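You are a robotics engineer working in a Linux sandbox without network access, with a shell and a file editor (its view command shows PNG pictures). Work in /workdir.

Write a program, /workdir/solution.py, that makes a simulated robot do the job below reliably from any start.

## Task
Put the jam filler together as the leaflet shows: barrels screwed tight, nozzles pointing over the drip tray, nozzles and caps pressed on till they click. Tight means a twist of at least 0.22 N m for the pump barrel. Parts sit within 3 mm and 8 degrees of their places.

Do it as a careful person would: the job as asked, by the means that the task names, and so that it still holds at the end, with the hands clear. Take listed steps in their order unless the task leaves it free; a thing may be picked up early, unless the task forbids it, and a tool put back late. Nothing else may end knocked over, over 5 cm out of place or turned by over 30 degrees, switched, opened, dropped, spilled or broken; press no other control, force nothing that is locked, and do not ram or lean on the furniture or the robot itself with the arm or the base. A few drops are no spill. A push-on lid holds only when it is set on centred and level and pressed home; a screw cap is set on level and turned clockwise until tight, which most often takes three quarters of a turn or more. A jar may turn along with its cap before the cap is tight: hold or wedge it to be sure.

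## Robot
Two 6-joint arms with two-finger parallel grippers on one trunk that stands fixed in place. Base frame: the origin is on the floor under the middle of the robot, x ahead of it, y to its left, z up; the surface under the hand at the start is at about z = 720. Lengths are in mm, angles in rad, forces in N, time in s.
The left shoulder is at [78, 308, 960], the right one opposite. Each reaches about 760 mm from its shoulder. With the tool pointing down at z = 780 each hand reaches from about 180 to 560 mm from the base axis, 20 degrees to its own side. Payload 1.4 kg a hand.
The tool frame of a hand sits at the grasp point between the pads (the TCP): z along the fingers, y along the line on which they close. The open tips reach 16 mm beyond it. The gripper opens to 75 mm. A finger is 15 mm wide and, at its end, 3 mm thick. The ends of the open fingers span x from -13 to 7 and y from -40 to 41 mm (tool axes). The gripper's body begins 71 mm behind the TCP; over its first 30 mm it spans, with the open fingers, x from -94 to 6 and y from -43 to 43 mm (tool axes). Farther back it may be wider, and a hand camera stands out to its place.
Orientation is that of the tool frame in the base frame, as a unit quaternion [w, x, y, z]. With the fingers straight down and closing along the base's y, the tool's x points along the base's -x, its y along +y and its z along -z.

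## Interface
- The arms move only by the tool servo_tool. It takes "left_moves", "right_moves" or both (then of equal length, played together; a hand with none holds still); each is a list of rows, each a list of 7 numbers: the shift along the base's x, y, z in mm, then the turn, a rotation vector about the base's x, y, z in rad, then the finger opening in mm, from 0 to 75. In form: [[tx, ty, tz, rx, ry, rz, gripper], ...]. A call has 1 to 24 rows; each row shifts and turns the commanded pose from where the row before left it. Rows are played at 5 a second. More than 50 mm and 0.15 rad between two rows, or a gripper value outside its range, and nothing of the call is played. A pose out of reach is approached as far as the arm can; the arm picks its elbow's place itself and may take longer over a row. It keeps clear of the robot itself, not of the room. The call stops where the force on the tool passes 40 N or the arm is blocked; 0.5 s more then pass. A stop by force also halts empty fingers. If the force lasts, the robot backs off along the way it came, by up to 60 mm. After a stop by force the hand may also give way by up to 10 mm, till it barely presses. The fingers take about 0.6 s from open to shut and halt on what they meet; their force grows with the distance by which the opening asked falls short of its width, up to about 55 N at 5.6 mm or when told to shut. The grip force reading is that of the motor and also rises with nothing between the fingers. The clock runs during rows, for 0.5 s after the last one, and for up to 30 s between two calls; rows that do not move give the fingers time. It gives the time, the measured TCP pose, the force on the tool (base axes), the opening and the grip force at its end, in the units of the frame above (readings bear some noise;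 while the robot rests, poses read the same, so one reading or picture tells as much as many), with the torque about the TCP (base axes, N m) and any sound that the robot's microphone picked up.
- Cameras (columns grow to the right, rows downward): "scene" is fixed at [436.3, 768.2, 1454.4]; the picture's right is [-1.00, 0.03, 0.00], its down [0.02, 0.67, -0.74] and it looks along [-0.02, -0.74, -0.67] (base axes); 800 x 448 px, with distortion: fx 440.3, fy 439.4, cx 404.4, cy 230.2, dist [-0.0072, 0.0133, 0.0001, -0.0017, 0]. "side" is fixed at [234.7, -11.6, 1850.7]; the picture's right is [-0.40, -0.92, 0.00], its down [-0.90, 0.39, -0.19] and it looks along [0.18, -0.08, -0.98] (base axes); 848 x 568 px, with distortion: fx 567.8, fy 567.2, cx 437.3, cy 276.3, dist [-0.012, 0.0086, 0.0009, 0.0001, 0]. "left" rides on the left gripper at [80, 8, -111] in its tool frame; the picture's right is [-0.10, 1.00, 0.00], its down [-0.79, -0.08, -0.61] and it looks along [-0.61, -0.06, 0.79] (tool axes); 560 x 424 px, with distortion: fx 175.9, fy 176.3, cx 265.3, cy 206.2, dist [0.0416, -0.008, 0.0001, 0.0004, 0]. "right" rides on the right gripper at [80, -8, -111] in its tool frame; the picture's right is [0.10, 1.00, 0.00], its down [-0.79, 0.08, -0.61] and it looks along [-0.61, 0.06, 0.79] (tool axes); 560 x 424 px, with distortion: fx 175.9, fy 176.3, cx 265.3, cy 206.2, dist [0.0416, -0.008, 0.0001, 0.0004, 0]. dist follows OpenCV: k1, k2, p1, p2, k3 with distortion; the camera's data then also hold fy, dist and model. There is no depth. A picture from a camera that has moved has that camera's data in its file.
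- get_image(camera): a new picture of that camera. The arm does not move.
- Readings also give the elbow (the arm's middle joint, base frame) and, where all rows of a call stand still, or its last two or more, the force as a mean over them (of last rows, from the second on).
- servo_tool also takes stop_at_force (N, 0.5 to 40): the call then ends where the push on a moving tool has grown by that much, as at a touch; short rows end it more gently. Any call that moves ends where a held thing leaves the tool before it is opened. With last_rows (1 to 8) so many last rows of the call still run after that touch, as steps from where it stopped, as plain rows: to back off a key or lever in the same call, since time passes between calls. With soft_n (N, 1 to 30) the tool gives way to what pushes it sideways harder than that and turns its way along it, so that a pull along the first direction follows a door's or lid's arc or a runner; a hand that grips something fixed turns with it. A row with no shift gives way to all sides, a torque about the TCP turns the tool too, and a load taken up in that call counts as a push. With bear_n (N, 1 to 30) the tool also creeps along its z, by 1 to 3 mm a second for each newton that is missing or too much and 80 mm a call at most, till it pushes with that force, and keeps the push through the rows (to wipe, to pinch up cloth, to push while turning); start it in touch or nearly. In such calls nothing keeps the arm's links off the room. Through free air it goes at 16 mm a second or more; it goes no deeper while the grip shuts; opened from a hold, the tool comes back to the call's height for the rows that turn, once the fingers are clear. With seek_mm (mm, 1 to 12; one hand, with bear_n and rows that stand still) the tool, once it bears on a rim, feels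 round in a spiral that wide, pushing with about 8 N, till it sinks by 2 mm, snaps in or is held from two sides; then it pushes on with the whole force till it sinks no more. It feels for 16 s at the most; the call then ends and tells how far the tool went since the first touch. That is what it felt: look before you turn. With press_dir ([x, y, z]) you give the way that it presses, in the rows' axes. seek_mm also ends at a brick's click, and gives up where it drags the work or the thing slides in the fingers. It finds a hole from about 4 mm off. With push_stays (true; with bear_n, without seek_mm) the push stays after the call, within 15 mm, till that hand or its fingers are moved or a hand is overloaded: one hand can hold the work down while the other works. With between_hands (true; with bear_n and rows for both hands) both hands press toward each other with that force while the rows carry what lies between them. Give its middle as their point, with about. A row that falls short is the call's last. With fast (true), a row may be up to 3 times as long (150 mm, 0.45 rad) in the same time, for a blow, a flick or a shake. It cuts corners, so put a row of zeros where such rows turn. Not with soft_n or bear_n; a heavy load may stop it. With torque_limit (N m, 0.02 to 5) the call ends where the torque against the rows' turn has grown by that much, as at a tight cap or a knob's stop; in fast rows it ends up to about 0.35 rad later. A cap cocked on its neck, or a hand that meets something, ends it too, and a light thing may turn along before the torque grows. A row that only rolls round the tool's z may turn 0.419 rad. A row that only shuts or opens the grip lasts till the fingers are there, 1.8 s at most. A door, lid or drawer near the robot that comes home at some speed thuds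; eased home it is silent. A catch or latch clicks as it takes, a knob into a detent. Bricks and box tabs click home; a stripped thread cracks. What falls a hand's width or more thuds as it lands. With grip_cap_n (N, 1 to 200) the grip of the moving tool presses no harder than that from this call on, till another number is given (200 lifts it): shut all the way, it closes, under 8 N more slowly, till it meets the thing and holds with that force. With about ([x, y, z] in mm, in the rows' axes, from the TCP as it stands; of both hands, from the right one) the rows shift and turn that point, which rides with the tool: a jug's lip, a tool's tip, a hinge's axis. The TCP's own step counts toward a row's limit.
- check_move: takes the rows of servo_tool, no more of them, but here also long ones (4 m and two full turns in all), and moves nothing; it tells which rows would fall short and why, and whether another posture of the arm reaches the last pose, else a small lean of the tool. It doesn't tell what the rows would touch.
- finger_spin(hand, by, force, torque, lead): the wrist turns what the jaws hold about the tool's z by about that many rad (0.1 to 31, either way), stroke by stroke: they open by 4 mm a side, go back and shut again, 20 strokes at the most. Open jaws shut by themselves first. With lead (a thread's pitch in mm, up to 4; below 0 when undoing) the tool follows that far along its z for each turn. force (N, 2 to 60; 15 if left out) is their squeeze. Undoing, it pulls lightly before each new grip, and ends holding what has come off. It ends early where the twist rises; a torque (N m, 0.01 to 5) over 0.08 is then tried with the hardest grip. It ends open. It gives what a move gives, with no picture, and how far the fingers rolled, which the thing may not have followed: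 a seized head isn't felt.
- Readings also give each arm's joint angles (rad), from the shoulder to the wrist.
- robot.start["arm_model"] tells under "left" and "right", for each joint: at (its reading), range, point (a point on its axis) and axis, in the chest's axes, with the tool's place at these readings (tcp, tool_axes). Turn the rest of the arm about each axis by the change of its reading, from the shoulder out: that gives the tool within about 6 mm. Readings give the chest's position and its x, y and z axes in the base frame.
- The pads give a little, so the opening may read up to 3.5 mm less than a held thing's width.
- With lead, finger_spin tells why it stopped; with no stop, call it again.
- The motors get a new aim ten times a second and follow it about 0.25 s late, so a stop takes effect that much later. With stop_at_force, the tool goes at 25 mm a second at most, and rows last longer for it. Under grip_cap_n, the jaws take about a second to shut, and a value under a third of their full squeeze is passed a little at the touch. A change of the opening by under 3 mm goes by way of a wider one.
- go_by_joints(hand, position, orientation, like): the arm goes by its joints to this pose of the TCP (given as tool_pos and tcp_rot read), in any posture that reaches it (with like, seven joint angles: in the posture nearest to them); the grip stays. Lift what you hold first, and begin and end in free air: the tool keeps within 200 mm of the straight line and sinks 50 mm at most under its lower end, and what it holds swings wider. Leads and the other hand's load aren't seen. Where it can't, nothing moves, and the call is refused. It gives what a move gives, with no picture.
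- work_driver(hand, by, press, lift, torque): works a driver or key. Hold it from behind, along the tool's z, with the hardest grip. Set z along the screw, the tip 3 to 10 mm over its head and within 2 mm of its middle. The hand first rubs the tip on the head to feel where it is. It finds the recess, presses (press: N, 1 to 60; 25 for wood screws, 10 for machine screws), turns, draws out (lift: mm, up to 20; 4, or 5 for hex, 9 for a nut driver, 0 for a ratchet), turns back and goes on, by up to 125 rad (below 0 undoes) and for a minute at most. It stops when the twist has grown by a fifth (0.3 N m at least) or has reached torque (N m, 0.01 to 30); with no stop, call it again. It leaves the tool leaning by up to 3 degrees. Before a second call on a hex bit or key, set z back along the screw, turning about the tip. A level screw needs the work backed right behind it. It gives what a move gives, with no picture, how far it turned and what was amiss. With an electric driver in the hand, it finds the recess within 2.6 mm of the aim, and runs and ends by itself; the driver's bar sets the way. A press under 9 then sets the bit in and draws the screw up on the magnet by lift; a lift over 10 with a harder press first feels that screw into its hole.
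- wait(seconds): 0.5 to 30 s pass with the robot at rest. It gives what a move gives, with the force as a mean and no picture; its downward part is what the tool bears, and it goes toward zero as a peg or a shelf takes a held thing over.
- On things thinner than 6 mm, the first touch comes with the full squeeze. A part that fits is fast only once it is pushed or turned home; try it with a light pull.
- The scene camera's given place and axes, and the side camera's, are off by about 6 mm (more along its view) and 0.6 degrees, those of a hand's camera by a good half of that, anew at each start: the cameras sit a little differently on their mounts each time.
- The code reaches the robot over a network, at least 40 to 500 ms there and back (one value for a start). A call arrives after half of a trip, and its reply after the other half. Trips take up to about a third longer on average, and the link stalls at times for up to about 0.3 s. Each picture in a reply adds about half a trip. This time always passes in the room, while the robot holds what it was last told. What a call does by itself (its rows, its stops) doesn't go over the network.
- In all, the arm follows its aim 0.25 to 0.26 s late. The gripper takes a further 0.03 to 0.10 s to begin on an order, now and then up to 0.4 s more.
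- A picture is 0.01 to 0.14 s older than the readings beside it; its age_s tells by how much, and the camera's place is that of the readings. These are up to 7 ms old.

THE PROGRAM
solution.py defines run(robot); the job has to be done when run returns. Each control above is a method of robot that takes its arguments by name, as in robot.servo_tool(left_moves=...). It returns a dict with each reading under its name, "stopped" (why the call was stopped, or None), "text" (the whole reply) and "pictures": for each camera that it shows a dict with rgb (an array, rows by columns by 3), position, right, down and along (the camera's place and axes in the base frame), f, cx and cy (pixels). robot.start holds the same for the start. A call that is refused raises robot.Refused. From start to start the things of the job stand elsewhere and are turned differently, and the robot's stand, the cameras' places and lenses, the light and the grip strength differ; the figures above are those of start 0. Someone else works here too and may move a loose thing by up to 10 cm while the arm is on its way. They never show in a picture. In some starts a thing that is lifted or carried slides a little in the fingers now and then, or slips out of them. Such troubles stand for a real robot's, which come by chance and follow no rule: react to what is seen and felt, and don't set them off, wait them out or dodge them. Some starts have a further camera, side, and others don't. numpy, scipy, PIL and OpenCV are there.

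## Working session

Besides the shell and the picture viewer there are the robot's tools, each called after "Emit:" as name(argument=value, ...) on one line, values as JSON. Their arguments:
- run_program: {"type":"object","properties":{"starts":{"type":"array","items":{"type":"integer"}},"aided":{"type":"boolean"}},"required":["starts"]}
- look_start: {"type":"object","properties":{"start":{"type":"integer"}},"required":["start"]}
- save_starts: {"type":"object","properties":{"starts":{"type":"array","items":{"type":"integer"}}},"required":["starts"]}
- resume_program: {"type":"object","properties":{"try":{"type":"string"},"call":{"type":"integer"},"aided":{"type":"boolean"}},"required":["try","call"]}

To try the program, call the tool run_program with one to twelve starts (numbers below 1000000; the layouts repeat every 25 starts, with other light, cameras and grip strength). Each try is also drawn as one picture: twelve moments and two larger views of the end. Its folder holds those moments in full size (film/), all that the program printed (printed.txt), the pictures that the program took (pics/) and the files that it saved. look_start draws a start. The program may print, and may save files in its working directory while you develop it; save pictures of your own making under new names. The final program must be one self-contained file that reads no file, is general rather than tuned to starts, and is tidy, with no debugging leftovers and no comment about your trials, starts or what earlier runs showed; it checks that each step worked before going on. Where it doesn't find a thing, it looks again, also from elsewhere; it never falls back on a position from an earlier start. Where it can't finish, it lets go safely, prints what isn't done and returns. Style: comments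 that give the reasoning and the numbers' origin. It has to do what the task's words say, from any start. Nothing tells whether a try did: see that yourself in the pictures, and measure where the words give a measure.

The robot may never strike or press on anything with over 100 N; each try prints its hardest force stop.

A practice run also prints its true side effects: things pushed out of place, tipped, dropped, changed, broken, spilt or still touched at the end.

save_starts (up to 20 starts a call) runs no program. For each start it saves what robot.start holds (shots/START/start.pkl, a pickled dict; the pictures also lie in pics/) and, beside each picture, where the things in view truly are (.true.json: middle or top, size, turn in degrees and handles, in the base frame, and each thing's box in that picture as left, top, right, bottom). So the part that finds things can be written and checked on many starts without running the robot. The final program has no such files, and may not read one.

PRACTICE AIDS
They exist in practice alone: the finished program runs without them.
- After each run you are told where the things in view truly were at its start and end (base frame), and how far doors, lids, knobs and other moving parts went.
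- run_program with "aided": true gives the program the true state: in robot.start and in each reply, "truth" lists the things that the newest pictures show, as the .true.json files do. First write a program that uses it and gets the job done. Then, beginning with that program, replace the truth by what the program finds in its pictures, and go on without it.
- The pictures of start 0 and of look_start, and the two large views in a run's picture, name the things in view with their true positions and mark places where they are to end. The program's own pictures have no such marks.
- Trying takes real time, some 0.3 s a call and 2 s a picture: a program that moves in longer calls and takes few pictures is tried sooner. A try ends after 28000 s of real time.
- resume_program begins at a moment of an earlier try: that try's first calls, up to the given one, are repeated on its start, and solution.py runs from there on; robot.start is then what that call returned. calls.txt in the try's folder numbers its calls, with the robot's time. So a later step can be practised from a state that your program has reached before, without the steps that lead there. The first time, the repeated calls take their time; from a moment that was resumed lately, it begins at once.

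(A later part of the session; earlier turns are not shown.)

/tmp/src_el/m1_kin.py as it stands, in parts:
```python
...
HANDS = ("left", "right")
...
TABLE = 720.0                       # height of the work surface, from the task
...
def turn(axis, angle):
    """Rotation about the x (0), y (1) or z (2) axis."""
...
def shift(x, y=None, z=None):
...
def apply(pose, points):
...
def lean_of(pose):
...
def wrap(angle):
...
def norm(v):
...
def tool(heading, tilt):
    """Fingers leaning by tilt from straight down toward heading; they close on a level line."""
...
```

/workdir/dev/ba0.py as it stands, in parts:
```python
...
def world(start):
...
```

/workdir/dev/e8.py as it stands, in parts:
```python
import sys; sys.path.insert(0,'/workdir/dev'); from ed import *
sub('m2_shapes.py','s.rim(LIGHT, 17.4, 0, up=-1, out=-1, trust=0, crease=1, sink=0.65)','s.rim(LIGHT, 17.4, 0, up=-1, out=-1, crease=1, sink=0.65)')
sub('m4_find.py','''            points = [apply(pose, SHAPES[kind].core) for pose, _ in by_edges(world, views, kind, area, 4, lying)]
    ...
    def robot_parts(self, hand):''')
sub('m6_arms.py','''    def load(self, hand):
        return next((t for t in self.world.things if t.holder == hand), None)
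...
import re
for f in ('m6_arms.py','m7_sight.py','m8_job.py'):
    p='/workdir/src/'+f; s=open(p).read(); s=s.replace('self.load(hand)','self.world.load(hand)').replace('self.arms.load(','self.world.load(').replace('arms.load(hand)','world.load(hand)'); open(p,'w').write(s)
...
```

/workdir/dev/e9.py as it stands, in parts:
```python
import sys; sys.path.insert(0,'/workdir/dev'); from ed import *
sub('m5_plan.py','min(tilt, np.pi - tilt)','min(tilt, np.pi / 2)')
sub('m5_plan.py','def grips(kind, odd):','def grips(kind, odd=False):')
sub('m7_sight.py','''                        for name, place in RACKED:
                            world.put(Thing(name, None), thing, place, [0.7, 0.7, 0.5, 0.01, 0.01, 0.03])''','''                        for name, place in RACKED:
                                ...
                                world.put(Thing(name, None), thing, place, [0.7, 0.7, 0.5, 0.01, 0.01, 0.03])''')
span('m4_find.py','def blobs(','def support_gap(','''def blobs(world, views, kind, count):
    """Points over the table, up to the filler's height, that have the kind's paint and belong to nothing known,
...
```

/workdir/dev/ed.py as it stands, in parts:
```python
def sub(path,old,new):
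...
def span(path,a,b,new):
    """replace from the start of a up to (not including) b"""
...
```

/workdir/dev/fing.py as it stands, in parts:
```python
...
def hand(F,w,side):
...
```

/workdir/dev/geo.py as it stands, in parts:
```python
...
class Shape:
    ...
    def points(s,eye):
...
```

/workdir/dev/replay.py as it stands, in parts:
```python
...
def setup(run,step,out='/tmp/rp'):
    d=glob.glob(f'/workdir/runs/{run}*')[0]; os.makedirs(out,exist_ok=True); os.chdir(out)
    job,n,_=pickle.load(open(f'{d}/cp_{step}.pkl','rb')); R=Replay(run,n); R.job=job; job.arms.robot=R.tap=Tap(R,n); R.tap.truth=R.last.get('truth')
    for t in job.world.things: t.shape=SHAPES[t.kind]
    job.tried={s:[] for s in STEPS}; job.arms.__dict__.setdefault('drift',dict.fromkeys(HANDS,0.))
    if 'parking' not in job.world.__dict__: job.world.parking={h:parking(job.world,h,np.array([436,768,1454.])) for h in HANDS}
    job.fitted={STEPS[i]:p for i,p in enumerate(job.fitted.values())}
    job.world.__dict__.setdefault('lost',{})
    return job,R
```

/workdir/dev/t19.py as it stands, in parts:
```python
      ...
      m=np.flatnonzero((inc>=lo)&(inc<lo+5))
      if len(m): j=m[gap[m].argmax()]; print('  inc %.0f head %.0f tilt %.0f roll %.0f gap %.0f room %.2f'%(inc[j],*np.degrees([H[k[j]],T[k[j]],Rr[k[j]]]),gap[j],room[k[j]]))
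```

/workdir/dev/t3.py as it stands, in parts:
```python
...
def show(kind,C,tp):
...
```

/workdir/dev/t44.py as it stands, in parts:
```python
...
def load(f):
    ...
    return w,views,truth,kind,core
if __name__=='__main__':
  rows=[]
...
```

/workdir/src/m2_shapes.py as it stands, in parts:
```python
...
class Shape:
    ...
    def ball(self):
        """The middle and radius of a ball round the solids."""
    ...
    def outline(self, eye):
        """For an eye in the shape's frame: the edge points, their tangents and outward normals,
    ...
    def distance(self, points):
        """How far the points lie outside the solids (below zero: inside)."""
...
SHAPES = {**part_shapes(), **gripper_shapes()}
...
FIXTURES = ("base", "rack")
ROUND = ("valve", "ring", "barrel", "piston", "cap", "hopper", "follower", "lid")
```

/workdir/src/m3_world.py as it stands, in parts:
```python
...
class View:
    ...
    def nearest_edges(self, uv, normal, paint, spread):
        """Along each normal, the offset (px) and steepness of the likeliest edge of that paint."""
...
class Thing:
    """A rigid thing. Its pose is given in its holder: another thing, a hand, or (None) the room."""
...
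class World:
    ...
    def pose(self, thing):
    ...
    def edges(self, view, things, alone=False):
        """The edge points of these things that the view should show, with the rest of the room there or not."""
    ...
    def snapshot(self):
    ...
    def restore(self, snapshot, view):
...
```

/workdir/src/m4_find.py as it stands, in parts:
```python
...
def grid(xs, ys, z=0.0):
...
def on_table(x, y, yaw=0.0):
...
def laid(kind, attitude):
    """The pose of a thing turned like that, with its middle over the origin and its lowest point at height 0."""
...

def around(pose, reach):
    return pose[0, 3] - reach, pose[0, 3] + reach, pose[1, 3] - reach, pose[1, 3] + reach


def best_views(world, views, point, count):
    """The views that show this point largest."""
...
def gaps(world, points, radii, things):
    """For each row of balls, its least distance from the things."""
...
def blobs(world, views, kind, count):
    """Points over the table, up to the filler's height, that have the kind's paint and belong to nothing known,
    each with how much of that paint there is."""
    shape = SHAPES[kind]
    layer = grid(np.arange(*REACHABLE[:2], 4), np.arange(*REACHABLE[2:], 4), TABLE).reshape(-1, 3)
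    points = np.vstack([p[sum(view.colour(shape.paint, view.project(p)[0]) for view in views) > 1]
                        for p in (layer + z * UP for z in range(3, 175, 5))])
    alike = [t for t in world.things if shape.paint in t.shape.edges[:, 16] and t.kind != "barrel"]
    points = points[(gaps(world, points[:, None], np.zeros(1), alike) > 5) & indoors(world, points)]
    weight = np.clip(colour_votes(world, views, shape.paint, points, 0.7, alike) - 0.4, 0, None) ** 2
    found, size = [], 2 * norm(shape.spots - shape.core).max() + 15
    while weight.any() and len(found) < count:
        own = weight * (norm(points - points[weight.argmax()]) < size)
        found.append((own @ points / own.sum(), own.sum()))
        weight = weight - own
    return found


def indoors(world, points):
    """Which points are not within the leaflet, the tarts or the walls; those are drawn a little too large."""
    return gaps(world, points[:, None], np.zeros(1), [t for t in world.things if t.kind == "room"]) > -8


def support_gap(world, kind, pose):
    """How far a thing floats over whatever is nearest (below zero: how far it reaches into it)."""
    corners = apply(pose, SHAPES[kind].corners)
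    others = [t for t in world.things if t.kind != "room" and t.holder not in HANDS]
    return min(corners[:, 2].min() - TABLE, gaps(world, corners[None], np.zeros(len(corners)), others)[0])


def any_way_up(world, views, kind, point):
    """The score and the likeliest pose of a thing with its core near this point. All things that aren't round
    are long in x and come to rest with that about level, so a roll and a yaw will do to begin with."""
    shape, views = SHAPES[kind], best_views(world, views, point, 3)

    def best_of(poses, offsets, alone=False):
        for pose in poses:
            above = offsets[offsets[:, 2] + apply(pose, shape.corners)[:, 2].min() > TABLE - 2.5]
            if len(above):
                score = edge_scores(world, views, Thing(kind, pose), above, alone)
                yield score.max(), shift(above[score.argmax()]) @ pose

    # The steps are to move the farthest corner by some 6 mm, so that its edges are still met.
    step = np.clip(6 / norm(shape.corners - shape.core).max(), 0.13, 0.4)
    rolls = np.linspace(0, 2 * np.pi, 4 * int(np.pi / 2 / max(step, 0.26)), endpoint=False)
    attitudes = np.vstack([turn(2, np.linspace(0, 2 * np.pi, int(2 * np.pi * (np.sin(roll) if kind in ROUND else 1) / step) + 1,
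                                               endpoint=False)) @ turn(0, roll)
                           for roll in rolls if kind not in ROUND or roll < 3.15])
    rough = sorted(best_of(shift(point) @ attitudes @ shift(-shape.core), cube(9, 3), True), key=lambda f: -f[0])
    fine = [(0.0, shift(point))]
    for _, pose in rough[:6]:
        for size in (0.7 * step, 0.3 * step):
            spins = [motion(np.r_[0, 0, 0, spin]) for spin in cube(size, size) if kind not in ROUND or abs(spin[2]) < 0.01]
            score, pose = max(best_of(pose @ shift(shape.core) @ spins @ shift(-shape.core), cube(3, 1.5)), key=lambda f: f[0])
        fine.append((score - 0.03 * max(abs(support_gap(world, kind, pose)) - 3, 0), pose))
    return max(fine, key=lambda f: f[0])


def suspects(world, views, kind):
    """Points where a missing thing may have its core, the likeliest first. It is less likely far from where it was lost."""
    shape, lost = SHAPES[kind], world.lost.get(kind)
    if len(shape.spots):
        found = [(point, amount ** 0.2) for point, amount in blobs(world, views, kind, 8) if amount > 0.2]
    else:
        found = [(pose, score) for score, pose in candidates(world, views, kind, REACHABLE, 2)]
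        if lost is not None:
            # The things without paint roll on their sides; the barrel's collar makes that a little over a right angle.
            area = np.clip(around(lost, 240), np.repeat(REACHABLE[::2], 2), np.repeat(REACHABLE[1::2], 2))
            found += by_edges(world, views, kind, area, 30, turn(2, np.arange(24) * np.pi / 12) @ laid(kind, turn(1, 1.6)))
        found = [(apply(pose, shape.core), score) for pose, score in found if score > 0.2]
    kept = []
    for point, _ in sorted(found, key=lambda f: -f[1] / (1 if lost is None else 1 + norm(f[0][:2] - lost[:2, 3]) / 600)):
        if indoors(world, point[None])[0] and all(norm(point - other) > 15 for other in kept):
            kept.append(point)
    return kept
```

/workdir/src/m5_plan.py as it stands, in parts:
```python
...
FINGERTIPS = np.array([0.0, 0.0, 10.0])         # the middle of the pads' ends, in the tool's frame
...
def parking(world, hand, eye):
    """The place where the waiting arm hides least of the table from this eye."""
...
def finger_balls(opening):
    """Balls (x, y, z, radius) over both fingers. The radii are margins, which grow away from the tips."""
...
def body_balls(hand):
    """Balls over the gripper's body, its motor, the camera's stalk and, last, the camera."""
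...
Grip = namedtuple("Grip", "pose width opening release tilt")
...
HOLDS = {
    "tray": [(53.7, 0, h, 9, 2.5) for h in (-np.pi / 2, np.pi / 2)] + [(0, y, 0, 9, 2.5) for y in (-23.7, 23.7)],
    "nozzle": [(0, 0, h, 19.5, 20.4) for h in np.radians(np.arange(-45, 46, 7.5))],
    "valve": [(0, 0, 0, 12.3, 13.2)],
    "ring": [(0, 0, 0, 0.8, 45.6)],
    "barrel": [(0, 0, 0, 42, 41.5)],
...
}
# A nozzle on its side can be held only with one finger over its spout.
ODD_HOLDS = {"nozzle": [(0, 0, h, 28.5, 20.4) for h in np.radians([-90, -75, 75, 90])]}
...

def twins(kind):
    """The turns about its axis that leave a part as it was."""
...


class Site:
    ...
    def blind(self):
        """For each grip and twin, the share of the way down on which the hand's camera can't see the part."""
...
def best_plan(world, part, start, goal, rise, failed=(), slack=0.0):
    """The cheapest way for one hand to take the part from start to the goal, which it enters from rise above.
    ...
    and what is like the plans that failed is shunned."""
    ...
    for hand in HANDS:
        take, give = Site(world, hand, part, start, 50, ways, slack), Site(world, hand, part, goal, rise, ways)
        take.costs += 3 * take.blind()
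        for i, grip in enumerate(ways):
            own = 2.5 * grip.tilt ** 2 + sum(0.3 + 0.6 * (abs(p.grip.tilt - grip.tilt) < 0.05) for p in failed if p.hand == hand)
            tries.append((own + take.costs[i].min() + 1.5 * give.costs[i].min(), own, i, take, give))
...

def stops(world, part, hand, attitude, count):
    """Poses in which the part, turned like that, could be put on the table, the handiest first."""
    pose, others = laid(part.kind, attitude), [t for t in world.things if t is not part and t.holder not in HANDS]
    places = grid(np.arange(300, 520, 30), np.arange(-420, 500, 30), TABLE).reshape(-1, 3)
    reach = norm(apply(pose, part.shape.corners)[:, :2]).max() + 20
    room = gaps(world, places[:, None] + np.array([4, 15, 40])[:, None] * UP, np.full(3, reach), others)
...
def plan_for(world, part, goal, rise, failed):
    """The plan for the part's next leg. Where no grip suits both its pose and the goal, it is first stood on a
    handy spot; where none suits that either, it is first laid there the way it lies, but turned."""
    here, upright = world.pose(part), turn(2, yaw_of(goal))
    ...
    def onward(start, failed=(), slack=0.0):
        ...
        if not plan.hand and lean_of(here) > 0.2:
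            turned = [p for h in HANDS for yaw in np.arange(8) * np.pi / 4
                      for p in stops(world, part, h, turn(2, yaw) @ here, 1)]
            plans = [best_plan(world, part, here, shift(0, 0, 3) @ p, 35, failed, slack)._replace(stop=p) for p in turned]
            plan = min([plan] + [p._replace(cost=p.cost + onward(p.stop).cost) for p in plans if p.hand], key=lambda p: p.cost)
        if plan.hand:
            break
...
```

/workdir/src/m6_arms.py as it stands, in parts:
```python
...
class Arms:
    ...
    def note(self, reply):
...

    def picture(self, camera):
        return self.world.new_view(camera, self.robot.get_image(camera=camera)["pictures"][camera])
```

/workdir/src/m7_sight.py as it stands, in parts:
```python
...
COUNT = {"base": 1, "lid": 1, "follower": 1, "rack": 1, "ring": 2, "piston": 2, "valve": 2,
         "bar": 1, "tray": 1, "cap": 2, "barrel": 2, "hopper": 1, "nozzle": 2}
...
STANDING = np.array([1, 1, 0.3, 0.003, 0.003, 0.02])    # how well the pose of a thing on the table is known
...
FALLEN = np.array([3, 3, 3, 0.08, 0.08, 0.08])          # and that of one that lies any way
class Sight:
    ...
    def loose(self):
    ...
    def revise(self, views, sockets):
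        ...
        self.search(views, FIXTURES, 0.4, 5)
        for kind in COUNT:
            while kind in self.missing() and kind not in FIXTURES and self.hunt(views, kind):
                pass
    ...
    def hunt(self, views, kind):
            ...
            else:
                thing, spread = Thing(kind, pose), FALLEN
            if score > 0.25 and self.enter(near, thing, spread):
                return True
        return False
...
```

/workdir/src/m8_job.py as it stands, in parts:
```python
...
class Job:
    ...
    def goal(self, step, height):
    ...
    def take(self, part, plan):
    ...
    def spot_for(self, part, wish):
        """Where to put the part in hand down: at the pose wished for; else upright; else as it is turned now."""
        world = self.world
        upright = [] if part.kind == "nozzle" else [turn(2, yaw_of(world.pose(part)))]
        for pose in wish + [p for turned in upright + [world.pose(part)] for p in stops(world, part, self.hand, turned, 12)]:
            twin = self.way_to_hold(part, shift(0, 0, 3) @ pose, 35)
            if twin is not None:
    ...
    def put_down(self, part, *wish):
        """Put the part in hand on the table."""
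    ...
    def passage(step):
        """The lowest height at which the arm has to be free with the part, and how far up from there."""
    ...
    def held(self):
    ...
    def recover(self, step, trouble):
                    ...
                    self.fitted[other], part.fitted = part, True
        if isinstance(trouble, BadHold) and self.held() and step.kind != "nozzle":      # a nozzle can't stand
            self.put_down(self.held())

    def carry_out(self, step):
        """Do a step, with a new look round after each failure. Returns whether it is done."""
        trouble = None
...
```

View /tmp/a.png

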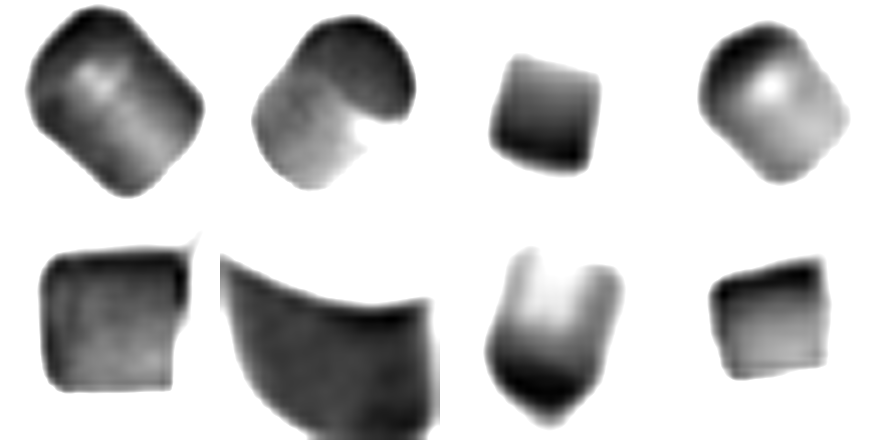

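```bash
cd /workdir; sed -n '/def nearest_edges/,/^class /p' src/m3_world.py | tail -n +8 | head -24; sed -n '/    def fit(/,/    def take_in/p' src/m3_world.py; sed -n '/    def put(/,/    def pose(/p' src/m3_world.py | head -60; grep -n "JOINT_LOW\b.*=\|JOINT_HIGH.*=" src/m1_kin.py
```

```text
        fall = profile[:, :-2] - profile[:, 2:]
        steep = np.where((paint == STEEL)[:, None], np.abs(fall.mean(2)), (fall @ PAINTS[paint][..., None])[..., 0])
        a, b, c = steep[:, :-2], steep[:, 1:-1], steep[:, 2:]
        merit = ((b >= a) & (b > c)) * np.sqrt(np.clip(b, 0, 0.4)) * np.exp(-0.5 * (s[2:-2] / spread[:, None]) ** 2)
        best = np.arange(len(uv)), merit.argmax(1)
        a, b, c = a[best], b[best], c[best]
        return s[2:-2][best[1]] + 0.25 * (a - c) / np.minimum(a - 2 * b + c, -1e-6), b * (merit[best] > 0.01)


class Edges:
    def fit(self, view, things=None, spreads=NARROW):
        """Update the filter so that the model's edges lie on the picture's, searching ever more narrowly.

        Returns for each thing how much edge should show (in lengths of 4 px) and the share found.
        """
        if things is None:
            things = self.things + [p for p in view.robot if view.hand and p.holder == view.hand]
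        total = np.zeros(len(self.cov))
        for spread in spreads:
            e = self.edges(view, things)
            if len(e.point) < 5:
                return {thing: (0.0, 0.0) for thing in things}
            camera, push = self.leverage(view), np.hstack([e.gradient, np.cross(e.point, e.gradient)])
            slopes = np.zeros((len(push), len(self.cov)))
            for i in np.unique(e.owner):
                own = e.owner == i
                slopes[own] = push[own] @ (self.leverage(things[i]) - camera)
                slopes[own, self.swell_slot[KINDS.index(things[i].kind)]] = ((e.gradient * e.out).sum(1) * e.outer)[own]
            used = np.flatnonzero(np.abs(slopes).max(0) > 1e-7)
            slopes, prior = slopes[:, used], self.cov[np.ix_(used, used)]
            # Nearer than 110 mm, the half millimetre by which the models are off outweighs the picture's noise.
            coarse = np.maximum(norm(e.gradient) / 1.6, 1)
            window = np.minimum(spread * coarse, np.sqrt(((slopes @ prior) * slopes).sum(1) * 3 + 0.8 * coarse ** 2))
            offset, steep = view.nearest_edges(e.uv, e.normal, e.paint, window)
            clear = steep ** 2 / (steep ** 2 + 0.05 ** 2)
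            target, miss = offset + slopes @ total[used], offset
            for _ in range(4):
                weight = e.weight * clear / (1 + (miss / (0.7 * window)) ** 2) ** 2 / (EDGE_NOISE * coarse) ** 2
                info = slopes.T @ (slopes * weight[:, None])
                blend = np.eye(len(used)) + info @ prior
                pull = np.linalg.solve(blend, slopes.T @ (weight * target))
                miss = target - slopes @ (prior @ pull)
            step = self.cov[:, used] @ pull - total
            self.correct(step, view)
            total += step
        self.cov -= self.cov[:, used] @ np.linalg.solve(blend, info) @ self.cov[used]
        self.cov = (self.cov + self.cov.T) / 2
        self.last = e, miss, steep, things  #DEV
        found = (np.abs(miss) < 0.8 * coarse) & (steep > 0.035)
        due, got = (np.bincount(e.owner, e.weight * k, len(things)) for k in (1, found))
        return {thing: (due[i], got[i] / max(due[i], 1e-6)) for i, thing in enumerate(things)}

    def aim(self, view):
        """A hand's camera may look several degrees off at first, too far for the edges to be matched:
        try turns of it, keep the one that puts the most spots on their colours, and feed it to the filter."""
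        spots = {paint: np.vstack([np.zeros((0, 3))] + [apply(self.pose(t), t.shape.spots) for t in self.things
                                                       if t.shape.paint == paint and t.holder not in HANDS and t.kind != "rack"])
                 for paint in (RED, GREEN, BLUE)}
        eye, best = view.pose[:3, 3], np.zeros(3)
        for degrees, count, blur in ((1.5, 6, 2.5), (0.5, 3, 1.0)):
            steps = np.radians(degrees) * np.arange(-count, count + 1)
            turns = best + np.stack(np.meshgrid(steps, steps, steps), -1).reshape(-1, 3)
            back = Rotation.from_rotvec(turns).as_matrix()
            score = -0.5 * (norm(turns) / 0.1) ** 2
            for paint, points in spots.items():
                if len(points):
                    score += view.colour(paint, view.project(eye + (points - eye) @ back)[0], blur).sum(1)
            best = turns[score.argmax()]
        # The turn found stands for shifts as well, so it is the spots' pixels that are measured.
        points = np.vstack(list(spots.values()))
        goal, seen = view.project(eye + (points - eye) @ Rotation.from_rotvec(best).as_matrix())
        total = np.zeros(len(self.cov))
        for _ in range(3):
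            uv, still = view.project(points)
            pts, miss = points[seen & still], (goal - uv)[seen & still].ravel()
            gradient = view.gradient(pts).reshape(-1, 3)
            slopes = -np.hstack([gradient, np.cross(pts.repeat(2, 0), gradient)]) @ self.leverage(view)
            gain = self.cov @ slopes.T @ np.linalg.inv(slopes @ self.cov @ slopes.T + 36 * np.eye(len(miss)))
            step = gain @ (miss + slopes @ total) - total
            self.correct(step, view)
            total += step

    def snapshot(self):
        return (self.cov.copy(), {h: e.copy() for h, e in self.errors.items()}, self.swell,
                [(item, item.pose) for item in self.posed])

    def restore(self, snapshot, view):
        cov, errors, self.swell, poses = snapshot
        self.cov, self.errors = cov.copy(), {h: e.copy() for h, e in errors.items()}
        for item, pose in poses:
            item.pose = pose
        self.correct(np.zeros(len(cov)), view)

    def family(self, fixture):
        return [t for t in self.things if fixture in (t, t.holder)]

    def take_in(self, view, anew=False):
    def put(self, thing, holder, pose, spread):
        """Say where a thing is in a holder, and how well that is known."""
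        thing.holder, thing.pose = holder, pose
        self.give_slot(thing, spread)
        if thing not in self.things:
            self.things.append(thing)
        return thing

    def forget(self, thing):
        self.lost[thing.kind] = self.pose(thing)
        self.things.remove(thing)
        self.drop_slot(thing)

    def doubt(self, thing, spread, pivot=None):
        """The thing may have shifted, and turned about its origin or a pivot, by that much in its holder."""
        spread = np.diag(np.asarray(spread, float))
        if pivot is not None:
            spread[:3, 3:] = np.cross(spread[3:, 3:], thing.pose[:3, 3] - pivot).T
        self.cov[np.ix_(thing.slot, thing.slot)] += spread @ spread.T

    def hand_over(self, thing, holder):
        """The thing stays where it is, and goes with another holder from now on."""
        pose = self.pose(thing)
        tied = np.linalg.solve(screws(pose, self.pose(holder)[:3, :3]), self.leverage(thing) - self.leverage(holder))
        thing.holder, thing.pose = holder, inv(self.pose(holder)) @ pose
        self.give_slot(thing, tied=tied)

    def keep_view(self, view, camera=None):
        """Give a view a pose of its own, so that it can serve after the arms have moved on."""
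        view.robot = [Thing(p.kind, self.pose(p)) for p in view.robot]
        self.give_slot(view, tied=np.linalg.solve(screws(view.pose), self.leverage(camera or view)))

    def correct(self, step, view):
        for hand in HANDS:
            self.errors[hand] += step[self.arm_slot[hand]]
        self.swell = self.swell + step[self.swell_slot]
        for item in self.posed:
            item.pose = stepped(item.pose, step[item.slot])
        if view.slot is None:
            view.pose = self.tool(view.hand) @ stepped(self.mount[view.hand], self.errors[view.hand][MOUNT])

    # ---- pictures

    def new_view(self, camera, picture):
        view = View(picture, camera if camera in HANDS else None)
        if view.hand:
            self.read(camera, view.pose @ inv(self.mount[camera]))
            self.correct(np.zeros(len(self.cov)), view)
        view.robot = [part for hand in HANDS for part in self.robot_parts(hand)]
        self.cov[self.swell_slot, self.swell_slot] += 0.04 ** 2     # it changes with what lies behind the edge
        if not view.hand:
            if camera not in self.fixed:
                self.fixed[camera] = Thing("camera", view.pose)
                self.give_slot(self.fixed[camera], [6.0] * 3 + [0.011] * 3)     # the task's 6 mm and 0.6 degrees
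            view.pose = self.fixed[camera].pose
            self.keep_view(view, self.fixed[camera])
        return view

    def hidden(self, eye, points, screens, but=None):
        """Which points the screens hide from the eye; but names, for each point, a thing that is not to count."""
94:JOINT_LOW = np.array([-2.583, -1.536, 0.035, -1.536, 0.035, -2.059])
95:JOINT_HIGH = np.array([3.019, 2.059, 3.054, 1.536, 3.107, 2.059])
```

```bash
cd /workdir/dev; export OMP_NUM_THREADS=1 OPENBLAS_NUM_THREADS=1; cat > t46.py <<'E'
from t44 import *
import glob
def misfit(w,views,th,pose):
    b=w.snapshot(); w.put(th,None,pose,FALLEN)
    for _ in range(2):
        for v in views: w.fit(v,[th])
    out=[]
    for v in views:
        e=w.edges(v,[th])
        if len(e.point)<5: continue
        off,st=v.nearest_edges(e.uv,e.normal,e.paint,np.full(len(e.uv),1.)); k=e.weight*(st>.1)
        out.append((k@np.minimum(off**2,.5),k.sum()))
    out=np.array(out); P=w.pose(th); w.restore(b,views[0]); return out[:,0].sum()/out[:,1].sum(),P
FL=shift(0,0,21.5)@turn(0,np.pi)
for f in sorted(glob.glob('../runs/026*/hunt_*_1.pkl')):
    w,views,truth,kind,core=load(f)
    C=[(t,None) for t in w.things if t.kind=='cap' and lean_of(w.pose(t))<.1]
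    if kind=='cap':
        s,p=any_way_up(w,views,kind,core); C=[(w.put(Thing('cap',None),None,p,FALLEN),p)]
    for th,p in C:
        P=w.pose(th); near=best_views(w,views,apply(P,th.shape.core),3); d=norm(near[0].pose[:3,3]-P[:3,3])
        if d>270: continue
        a,Pa=misfit(w,near,th,P); b,Pb=misfit(w,near,th,P@FL)
        print(f[-32:],'FALLEN' if p is not None else '','d %.0f'%d,'%.3f %.3f'%(a,b),'OK' if a<b else 'FLIP',Pa[:3,2] if p is not None else '')
E
python t46.py
```

```text
/026_start175/hunt_122_cap_1.pkl FALLEN d 193 0.045 0.045 FLIP [-0. -0. -1.]
6_start175/hunt_161_hopper_1.pkl  d 262 0.023 0.023 OK Traceback (most recent call last):
  File "/workdir/dev/t46.py", line 23, in <module>
    a,Pa=misfit(w,near,th,P); b,Pb=misfit(w,near,th,P@FL)
         ~~~~~~^^^^^^^^^^^^^
  File "/workdir/dev/t46.py", line 13, in misfit
    out=np.array(out); P=w.pose(th); w.restore(b,views[0]); return out[:,0].sum()/out[:,1].sum(),P
                                                                   ~~~^^^^^
IndexError: too many indices for array: array is 1-dimensional, but 2 were indexed
```

```bash
cd /workdir/dev; export OMP_NUM_THREADS=1 OPENBLAS_NUM_THREADS=1; sed -i 's/    out=np.array(out);/    out=np.array(out+[(0,1e-6)]);/; s/%.3f %.3f/%.4f %.4f/' t46.py; python t46.py
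```

```text
/026_start175/hunt_122_cap_1.pkl FALLEN d 193 0.0447 0.0447 FLIP [-0. -0. -1.]
6_start175/hunt_161_hopper_1.pkl  d 262 0.0233 0.0234 OK 
6_start175/hunt_218_hopper_1.pkl  d 262 0.0000 0.0000 FLIP 
/026_start175/hunt_306_bar_1.pkl  d 217 0.0918 0.0876 FLIP 
/026_start175/hunt_312_bar_1.pkl  d 217 0.1589 0.0817 FLIP 
/026_start175/hunt_335_bar_1.pkl  d 217 0.1089 0.0908 FLIP 
/026_start175/hunt_339_bar_1.pkl  d 217 0.1020 0.0866 FLIP 
/026_start175/hunt_344_bar_1.pkl  d 217 0.1036 0.0821 FLIP 
/026_start175/hunt_349_bar_1.pkl  d 217 0.1059 0.0890 FLIP 
026_start175/hunt_66_valve_1.pkl  d 221 0.0403 0.0864 OK 
026_start176/hunt_101_ring_1.pkl  d 264 0.0484 0.0537 OK 
26_start176/hunt_108_valve_1.pkl  d 264 0.0417 0.0487 OK 
6_start176/hunt_113_barrel_1.pkl  d 264 0.0410 0.0487 OK 
6_start176/hunt_123_barrel_1.pkl  d 264 0.0463 0.0484 OK 
26_start176/hunt_143_valve_1.pkl  d 264 0.0385 0.0509 OK 
/026_start176/hunt_211_cap_1.pkl FALLEN d 209 0.0947 0.1730 OK [ 0.7 -0.7 -0.1]
26_start176/hunt_266_valve_1.pkl  d 216 0.0663 0.0710 OK 
6_start176/hunt_315_hopper_1.pkl  d 264 0.0176 0.0297 OK 
6_start176/hunt_320_hopper_1.pkl  d 264 0.0166 0.0307 OK 
6_start176/hunt_326_hopper_1.pkl  d 197 0.0000 0.0000 FLIP 
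6_start176/hunt_382_hopper_1.pkl  d 265 0.0068 0.0067 FLIP 
s/026_start176/hunt_66_cap_1.pkl FALLEN d 191 0.0520 0.0874 OK [-0. -0. -1.]
6_start177/hunt_115_piston_1.pkl  d 249 0.1335 0.1722 OK 
6_start177/hunt_120_piston_1.pkl  d 221 0.1057 0.1113 OK 
6_start177/hunt_124_barrel_1.pkl  d 201 0.0877 0.0877 FLIP 
6_start177/hunt_146_piston_1.pkl  d 201 0.0882 0.0852 FLIP 
6_start177/hunt_169_piston_1.pkl  d 248 0.1178 0.1505 OK 
6_start177/hunt_174_barrel_1.pkl  d 200 0.0720 0.0842 OK 
6_start177/hunt_194_piston_1.pkl  d 200 0.0657 0.0837 OK 
/026_start177/hunt_278_cap_1.pkl FALLEN d 213 0.0485 0.0914 OK [-0.9 -0.3  0.1]
26_start177/hunt_311_valve_1.pkl  d 237 0.0963 0.1375 OK 
26_start177/hunt_64_piston_1.pkl  d 223 0.1370 0.1314 FLIP 
26_start177/hunt_68_piston_1.pkl  d 223 0.1329 0.1291 FLIP 
26_start177/hunt_73_barrel_1.pkl  d 200 0.0662 0.0672 OK 
26_start177/hunt_93_piston_1.pkl  d 200 0.0669 0.0765 OK 
```

```bash
cd /workdir/dev; export OMP_NUM_THREADS=1 OPENBLAS_NUM_THREADS=1; cat t9.py; sed -n 15,30p util.py; python t44.py ../runs/026_start177/hunt_{73,124,174}_barrel_1.pkl ../runs/026_start176/hunt_123_barrel_1.pkl
```

```text
from replay import *
ims=[]; take=World.take_in
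def hook(w,v,anew=False):
    if want and R.i>=want[0]:
        want.pop(0); b=w.snapshot()
        for sp in (NARROW,):
            s=w.fit(v,spreads=sp); print(R.i,[(t.kind,round(a),float(round(b_,2))) for t,(a,b_) in s.items() if a>3]); 
            ims.append(overlay(w,v,1))
            w.restore(b,v)
        if not want: raise End()
    return take(w,v,anew)
World.take_in=hook
for a in sys.argv[1:]:
    run,step,*want=a.split(':'); step=int(step); want=list(map(int,want)); job,R=setup(run,step)
    try: job.carry_out(STEPS[step])
    except (End,Trouble) as e: print(e)
if ims: save('/tmp/a.png',ims,2)
def overlay(w,view,scale=2,box=None,gain=None):
    e,miss,steep,things=w.last
    im=np.clip(view.rgb*(gain or 135/np.median(view.rgb)),0,255).astype(np.uint8)
    im=cv2.resize(im,None,fx=scale,fy=scale,interpolation=cv2.INTER_CUBIC)
    for p,m,s in zip(e.uv,miss,steep):
        cv2.circle(im,tuple(((p+.5)*scale*8-4).astype(int)),9,(0,255,0) if abs(m)<.8 and s>.035 else (255,0,255),-1,cv2.LINE_AA,3)
    if box: im=im[box[1]*scale:box[3]*scale,box[0]*scale:box[2]*scale]
    return im
def save(fn,ims,cols=2):
    if not isinstance(ims,list): ims=[ims]; cols=1
    H=max(i.shape[0] for i in ims);W=max(i.shape[1] for i in ims)
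    ims=[np.pad(i,((0,H-i.shape[0]),(0,W-i.shape[1]),(0,0))) for i in ims]; ims+=[ims[0]*0]*(-len(ims)%cols)
    cv2.imwrite(fn,np.vstack([np.hstack(ims[i:i+cols]) for i in range(0,len(ims),cols)])[:,:,::-1])
class EdgeStats:
    """regress edge offsets on the two face normals, per edge group"""
    def __init__(s): s.D={}
../runs/026_start177/hunt_73_barrel_1.pkl [602.0, 163.0, 743.0] 93 -91.0 [607.2 161.2 742.7]
../runs/026_start177/hunt_124_barrel_1.pkl [602.0, 163.0, 743.0] 93 -91.0 [606.1 159.6 742.7]
../runs/026_start177/hunt_174_barrel_1.pkl [602.0, 163.0, 743.0] 93 -91.0 [606.7 160.4 742.7]
../runs/026_start176/hunt_123_barrel_1.pkl [384.0, 224.0, 743.0] 93 -122.0 [383.3 221.4 742.7]
```

View /tmp/a.png

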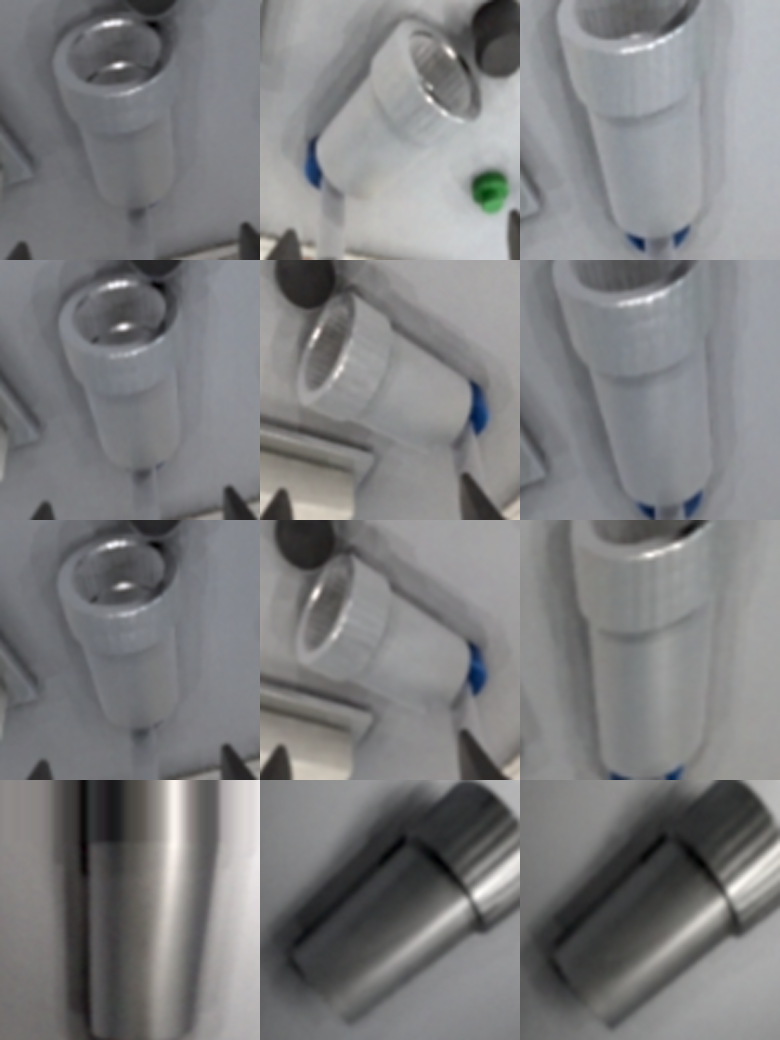

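```bash
cd /workdir/dev; export OMP_NUM_THREADS=1 OPENBLAS_NUM_THREADS=1; cp -r ../src ../src026; cat ed.py; cat > e10.py <<'E'
from ed import *
sub('m2_shapes.py','''ROUND = ("valve", "ring", "barrel", "piston", "cap", "hopper", "follower", "lid")''',
'''ROUND = ("valve", "ring", "barrel", "piston", "cap", "hopper", "follower", "lid")
# How far a thing is rolled about its x when it rests on its side, as follows from its outline.
LYING = {"valve": [2.0], "barrel": [1.616], "piston": [1.718], "nozzle": [np.pi / 2, -np.pi / 2],
         **dict.fromkeys(("cap", "hopper", "bar", "tray"), [np.pi / 2])}''')
sub('m4_find.py','''def around(pose, reach):''','''def sideways(kind, count):
    """The attitudes of a thing that lies on its side, at so many headings."""
    return [turn(2, 2 * np.pi * i / count) @ turn(0, roll) for roll in LYING.get(kind, ()) for i in range(count)]


def around(pose, reach):''')
span('m4_find.py','def indoors(','def support_gap','''def indoors(world, kind, points):
    """At which points a thing could be without reaching into the leaflet, the tarts or the walls.
    Those are drawn some 12 mm too large."""
    girth = np.ptp(SHAPES[kind].corners, axis=0).min() / 2
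    return gaps(world, points[:, None], np.array([girth]), [t for t in world.things if t.kind == "room"]) > -12


''')
sub('m4_find.py','& indoors(world, points)]','& indoors(world, kind, points)]')
sub('m4_find.py','if indoors(world, point[None])[0]','if indoors(world, kind, point[None])[0]')
sub('m4_find.py','''            # The things without paint roll on their sides; the barrel's collar makes that a little over a right angle.
''','')
sub('m4_find.py','''turn(2, np.arange(24) * np.pi / 12) @ laid(kind, turn(1, 1.6)))''','''np.array([laid(kind, a) for a in sideways(kind, 24)]))''')
sub('m4_find.py','''                           for roll in rolls if kind not in ROUND or roll < 3.15])''','''                           for roll in rolls if kind not in ROUND or roll < farthest])''')
sub('m4_find.py','''    attitudes = np.vstack([turn(2, np.linspace(0, 2''','''    # A ring is the same either way up. So a cap looks from above, and is then taken to be upright.
    farthest = {"ring": 1.6, "cap": 2.0}.get(kind, 3.15)
    attitudes = np.vstack([turn(2, np.linspace(0, 2''')
sub('m4_find.py','''def suspects(world''','''def at_rest(kind, pose):
    """The pose of a round thing that lies on the bare table, if this pose is near that; else None."""
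    middle = SHAPES[kind].ball[0]
    for roll in LYING.get(kind, ()) if kind in ROUND else ():
        rest = on_table(*apply(pose, middle)[:2], np.arctan2(pose[0, 2], -pose[1, 2])) @ laid(kind, turn(0, roll))
        if abs(lean_of(pose) - roll) < 0.2 and norm(apply(rest - pose, middle)) < 4:
            return rest


def suspects(world''')
span('m5_plan.py','# A nozzle on its side can be held only','def twins','''# Further holds for a part that lies: a nozzle with one finger over its spout, a valve by its disc.
ODD_HOLDS = {"nozzle": [(0, 0, h, 28.5, 20.4) for h in np.radians([-90, -75, 75, 90])],
             "valve": [(0, 0, 0, -1, 22.6)]}


@lru_cache
def grips(kind, odd=False):
    """The arms reach the filler only with the tool leaning forward, so each hold comes in many tilts; with odd,
    in all in which the part is not in the gripper's way. The lowest corner of the fingertips, which lies 7 mm
    beside and 6 mm beyond the pads' middle, stays at the hold's height."""
    out, usual = [], range(-10, 66, 5)
    for x, y, heading, height, width in HOLDS[kind] + ODD_HOLDS.get(kind, []) * odd:
        for tilt in np.radians([*usual, *range(70, 350, 10)] if odd else usual):
            pads = shift(x, y, height + max(7 * abs(np.sin(tilt)) + 6 * np.cos(tilt), 6))
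            pose = pads @ turn(2, heading) @ tool(0, tilt) @ shift(-FINGERTIPS)
            gripper = np.vstack([finger_balls(round(width)), body_balls("left")])[:, :3]
            if not odd or SHAPES[kind].distance(apply(pose, gripper)).min() > -1.5:
                out.append(Grip(pose, width, min(width + 19, 75), width + 9, tilt))
    if odd and kind == "cap":       # and by its ends
        out += [Grip(shift(0, 0, 10.7) @ turn(0, side) @ shift(-FINGERTIPS), 21.5, 40, 30, side) for side in (-1.571, 1.571)]
    return out


''')
sub('m5_plan.py','''        take.costs += 3 * take.blind()
''','''        take.costs += lean_of(take.poses[0] @ tool(0, 0)) ** 2 + 3 * take.blind()
        give.costs += lean_of(give.poses[0] @ tool(0, 0)) ** 2
''')
sub('m5_plan.py','own = 2.5 * grip.tilt ** 2 + sum(','own = sum(')
sub('m5_plan.py','''    places = grid(np.arange(300, 520, 30), np.arange(-420, 500, 30), TABLE).reshape(-1, 3)
''','''    edge = 330 if lean_of(attitude) > 0.2 else 300      # what lies may roll, and the table ends at 245
    places = grid(np.arange(edge, 520, 30), np.arange(-420, 500, 30), TABLE).reshape(-1, 3)
''')
sub('m5_plan.py','''it is first laid there the way it lies, but turned."""''','''it is first laid there on its side."""''')
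sub('m5_plan.py','''            turned = [p for h in HANDS for yaw in np.arange(8) * np.pi / 4
                      for p in stops(world, part, h, turn(2, yaw) @ here, 1)]
            plans = [best_plan(world, part, here, shift(0, 0, 3) @ p, 35, failed, slack)._replace(stop=p) for p in turned]
            plan = min([plan] + [p._replace(cost=p.cost + onward(p.stop).cost) for p in plans if p.hand], key=lambda p: p.cost)
''','''            for stop in [p for hand in HANDS for a in sideways(part.kind, 12) for p in stops(world, part, hand, a, 1)]:
                first = best_plan(world, part, here, shift(0, 0, 3) @ stop, 35, failed, slack)
                if first.cost < plan.cost:
                    plan = min(plan, first._replace(cost=first.cost + onward(stop).cost, stop=stop), key=lambda p: p.cost)
''')
sub('m6_arms.py','''    def picture(self, camera):
''','''    def picture(self, camera):
        # At full stretch the forearm swings on for a second after a move, which the readings don't show.
        if camera in HANDS and self.world.joints[camera][2] < 0.62:
            self.note(self.robot.wait(seconds=1))
''')
sub('m7_sight.py','''        for kind in COUNT:
            while kind''','''        # What has fallen comes first, since it may hide what only seems to be gone.
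        for kind in [socket[0] for socket in sockets[:1]] + [k for k in COUNT if not sockets or k != sockets[0][0]]:
            while kind''')
sub('m7_sight.py','''            else:
                thing, spread = Thing(kind, pose), FALLEN
''','''            elif at_rest(kind, pose) is not None:
                thing, spread = Thing(kind, at_rest(kind, pose)), STANDING * (3, 3, 2, 3, 3, 4)
            else:
                thing, spread = Thing(kind, pose), FALLEN
''')
sub('m8_job.py','''at the pose wished for; else upright; else as it is turned now."""''','''at the pose wished for; else upright; else on its side."""''')
sub('m8_job.py','''        for pose in wish + [p for turned in upright + [world.pose(part)] for p in stops(world, part, self.hand, turned, 12)]:
''','''        attitudes = upright + sideways(part.kind, 12)
        for pose in wish + [p for attitude in attitudes for p in stops(world, part, self.hand, attitude, 12)]:
''')
sub('m8_job.py','''        if isinstance(trouble, BadHold) and self.held() and step.kind != "nozzle":      # a nozzle can't stand
            self.put_down(self.held())
''','''        if isinstance(trouble, BadHold) and self.held() and step.kind != "nozzle":      # a nozzle can't stand
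            if step.kind == "cap" and "cap" in self.world.lost:     # its ends look alike, so it may be upside down
                self.held().pose = self.held().pose @ shift(0, 0, 21.5) @ turn(0, np.pi)
            self.put_down(self.held())
''')
E
python e10.py; grep -n "def lean_of" -A4 ../src/m1_kin.py; grep -n "def tool" -A6 ../src/m1_kin.py;  grep -n "def yaw_of" -A3 ../src/m1_kin.py
```

```text
def sub(path,old,new):
    path=path if path.startswith('/') else '/workdir/src/'+path
    s=open(path).read(); assert s.count(old)==1,(path,old,s.count(old))
    open(path,'w').write(s.replace(old,new))
def span(path,a,b,new):
    """replace from the start of a up to (not including) b"""
    path=path if path.startswith('/') else '/workdir/src/'+path
    s=open(path).read(); assert s.count(a)==1,(path,a,s.count(a)); i=s.index(a); j=len(s) if b is None else s.index(b,i+1)
    open(path,'w').write(s[:i]+new+s[j:])
67:def lean_of(pose):
68-    return float(np.arccos(np.clip(pose[2, 2], -1, 1)))
69-
70-
71-def wrap(angle):
82:def tool(heading, tilt):
83-    """Fingers leaning by tilt from straight down toward heading; they close on a level line."""
84-    return turn(2, heading) @ turn(1, -np.asarray(tilt)) @ DOWN
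85-
86-
87-# --------------------------------------------------------------------------
88-# Arm kinematics. The lengths and joint ranges are those of robot.start["arm_model"].
63:def yaw_of(pose):
64-    return np.arctan2(pose[..., 1, 0], pose[..., 0, 0])
65-
66-
```

```bash
cd /workdir/dev; export OMP_NUM_THREADS=1 OPENBLAS_NUM_THREADS=1; python - <<'E'
from ed import *
sub('m1_kin.py','return float(np.arccos(np.clip(pose[2, 2], -1, 1)))','return np.arccos(np.clip(pose[..., 2, 2], -1, 1))')
E
cat > t47.py <<'E'
"""synthetic: plans for lying parts"""
from replay import *
def world_at(d,step):
    job,n,_=pickle.load(open(f'{d}/cp_{step}.pkl','rb')); w=job.world; w.__dict__.setdefault('lost',{})
    for t in w.things: t.shape=SHAPES[t.kind]
    job.fitted={STEPS[i]:p for i,p in enumerate(job.fitted.values())}; return job,w
if __name__=='__main__':
  rng=np.random.default_rng(int(sys.argv[1])); N=int(sys.argv[2])
  for step in map(int,sys.argv[3:]):
    st=STEPS[step]; D=sorted(os.path.dirname(f) for f in glob.glob(f'/workdir/runs/02[34]*/cp_{step}.pkl'))
    print(st.kind,len(grips(st.kind,True)))
    for k in range(N):
        d=D[rng.integers(len(D))]; job,w=world_at(d,step); lo,rise=job.passage(st); G=job.goal(st,lo)
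        L=[t for t in job.sight.loose() if t.kind==st.kind]; part=L[rng.integers(len(L))]; a=w.pose(part)[:2,3]
        for _ in range(200):
            p=a+rng.uniform(0,.8)*(G[:2,3]-a)+rng.normal(size=2)*30; roll=rng.choice(LYING[st.kind]) if rng.random()<.85 or st.kind not in('cap','barrel','nozzle') else np.pi
            P=on_table(*p,rng.uniform(0,6.28))@laid(st.kind,turn(0,roll)); c=apply(P,part.shape.corners)
            if p[0]>280 and gaps(w,c[None],np.zeros(len(c)),[t for t in w.things if t is not part])[0]>1: break
        w.put(part,None,P,FALLEN); t0=time.process_time(); out=[]
        for leg in range(4):
            pl=plan_for(w,part,G,rise,[])
            if not pl.hand: out.append('NONE'); break
            out.append(f"{pl.hand[0]} t{np.degrees(wrap(pl.grip.tilt)):.0f} w{pl.grip.width:.0f} c{pl.cost:.0f}"+('' if pl.stop is None else f" >{np.degrees(lean_of(pl.stop)):.0f}"))
            if pl.stop is None: break
            w.put(part,None,pl.stop,FALLEN)
        print(' ',d[-3:],p.round(),'roll %.0f dir %.0f'%(np.degrees(roll),np.degrees(np.arctan2(P[1,2],P[0,2]))),'gap %.0f'%gaps(w,c[None],np.zeros(len(c)),[t for t in w.things if t is not part])[0],' | '.join(out),'%.0fs'%(time.process_time()-t0),flush=True)
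E
(timeout 550 python t47.py 1 10 1 3 7 > /tmp/p1.txt 2>&1 &) ; timeout 550 python t47.py 2 12 9 12 > /tmp/p2.txt 2>&1; sleep 20; cat /tmp/p1.txt /tmp/p2.txt
```

```text
nozzle 656
Traceback (most recent call last):
  File "/workdir/dev/t47.py", line 21, in <module>
    pl=plan_for(w,part,G,rise,[])
  File "/workdir/src/m5_plan.py", line 215, in plan_for
    plan = onward(here, failed, slack)
  File "/workdir/src/m5_plan.py", line 207, in onward
    plans = [best_plan(world, part, start, goal, rise, failed, slack)]
             ~~~~~~~~~^^^^^^^^^^^^^^^^^^^^^^^^^^^^^^^^^^^^^^^^^^^^^^^
  File "/workdir/src/m5_plan.py", line 179, in best_plan
    (a, twin), b = take.best(i, ways[i].opening), give.best(i, ways[i].release)[0]
                   ~~~~~~~~~^^^^^^^^^^^^^^^^^^^^
  File "/workdir/src/m5_plan.py", line 153, in best
    gap = clearance(self.world, self.hand, self.poses[:, i, able].reshape(-1, 4, 4),
          ~~~~~~~~~^^^^^^^^^^^^^^^^^^^^^^^^^^^^^^^^^^^^^^^^^^^^^^^^^^^^^^^^^^^^^^^^^
  File "/workdir/src/m5_plan.py", line 67, in clearance
    gaps(world, bulk[0], bulk[1] + 30, world.parking[other_hand(hand)].links),
                                       ^^^^^^^^^^^^^
AttributeError: 'World' object has no attribute 'parking'
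piston 38
  164 [635. 256.] roll 98 dir 112 gap 8 l t70 w14 c4 1s
Traceback (most recent call last):
  File "/workdir/dev/t47.py", line 21, in <module>
    pl=plan_for(w,part,G,rise,[])
  File "/workdir/src/m5_plan.py", line 215, in plan_for
    plan = onward(here, failed, slack)
  File "/workdir/src/m5_plan.py", line 207, in onward
    plans = [best_plan(world, part, start, goal, rise, failed, slack)]
             ~~~~~~~~~^^^^^^^^^^^^^^^^^^^^^^^^^^^^^^^^^^^^^^^^^^^^^^^
  File "/workdir/src/m5_plan.py", line 179, in best_plan
    (a, twin), b = take.best(i, ways[i].opening), give.best(i, ways[i].release)[0]
                   ~~~~~~~~~^^^^^^^^^^^^^^^^^^^^
  File "/workdir/src/m5_plan.py", line 153, in best
    gap = clearance(self.world, self.hand, self.poses[:, i, able].reshape(-1, 4, 4),
          ~~~~~~~~~^^^^^^^^^^^^^^^^^^^^^^^^^^^^^^^^^^^^^^^^^^^^^^^^^^^^^^^^^^^^^^^^^
  File "/workdir/src/m5_plan.py", line 67, in clearance
    gaps(world, bulk[0], bulk[1] + 30, world.parking[other_hand(hand)].links),
                                       ^^^^^^^^^^^^^
AttributeError: 'World' object has no attribute 'parking'
```

```bash
cd /workdir/dev; export OMP_NUM_THREADS=1 OPENBLAS_NUM_THREADS=1; python - <<'E'
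from ed import *
sub('/workdir/dev/t47.py',"    for t in w.things: t.shape=SHAPES[t.kind]\n","    for t in w.things: t.shape=SHAPES[t.kind]\n    w.parking={h:parking(w,h,np.array([436,768,1454.])) for h in HANDS}\n")
E
(timeout 550 python t47.py 1 10 3 7 1 > /tmp/p1.txt 2>&1 &) ; timeout 550 python t47.py 2 14 9 12 > /tmp/p2.txt 2>&1; while pgrep -f t47.py >/dev/null; do sleep 3; done; cat /tmp/p1.txt /tmp/p2.txt
```

```text
valve 77
  147 [562. 197.] roll 115 dir -179 gap 25 NONE 318s
piston 38
  164 [635. 256.] roll 98 dir 112 gap 8 l t70 w14 c4 1s
  131 [460. 302.] roll 98 dir -102 gap 7 l t-100 w14 c4 >98 | l t60 w14 c3 30s
  165 [469. 252.] roll 98 dir -129 gap 12 l t-100 w14 c4 >98 | l t60 w14 c3 57s
  165 [522. 294.] roll 98 dir -51 gap 25 l t100 w14 c3 >98 | l t60 w14 c3 32s
  152 [631. 164.] roll 98 dir 142 gap 22 l t-60 w14 c6 0s
  151 [631.  92.] roll 98 dir -129 gap 9 l t100 w14 c7 >98 | l t60 w14 c3 37s
  151 [469. 261.] roll 98 dir 74 gap 25 l t80 w14 c4 0s
  133 [594. 209.] roll 98 dir -174 gap 25 l t-60 w14 c6 0s
  163 [561. 139.] roll 98 dir -49 gap 25 l t110 w14 c4 >98 | l t70 w14 c3 25s
  126 [655. 134.] roll 98 dir 132 gap 25 NONE 47s
  130 [456. 238.] roll 98 dir 17 gap 25 l t100 w14 c3 >98 | l t70 w14 c3 14s
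  152 [647. 117.] roll 98 dir -88 gap 14 NONE 61s
  165 [549. 302.] roll 98 dir 13 gap 4 l t100 w14 c3 >98 | l t60 w14 c3 45s
Traceback (most recent call last):
  File "/workdir/dev/t47.py", line 22, in <module>
    pl=plan_for(w,part,G,rise,[])
  File "/workdir/src/m5_plan.py", line 215, in plan_for
    plan = onward(here, failed, slack)
  File "/workdir/src/m5_plan.py", line 207, in onward
    plans = [best_plan(world, part, start, goal, rise, failed, slack)]
             ~~~~~~~~~^^^^^^^^^^^^^^^^^^^^^^^^^^^^^^^^^^^^^^^^^^^^^^^
  File "/workdir/src/m5_plan.py", line 168, in best_plan
    ways, tries, best = grips(part.kind, slack > 0 or max(lean_of(start), lean_of(goal)) > 0.2), [], Plan()
                        ~~~~~^^^^^^^^^^^^^^^^^^^^^^^^^^^^^^^^^^^^^^^^^^^^^^^^^^^^^^^^^^^^^^^^^^
  File "/workdir/src/m5_plan.py", line 109, in grips
    for x, y, heading, height, width in HOLDS[kind] + ODD_HOLDS.get(kind, []) * odd:
                                                      ~~~~~~~~~~~~~~~~~~~~~~~~^~~~~
TypeError: can't multiply sequence by non-int of type 'numpy.bool'
```

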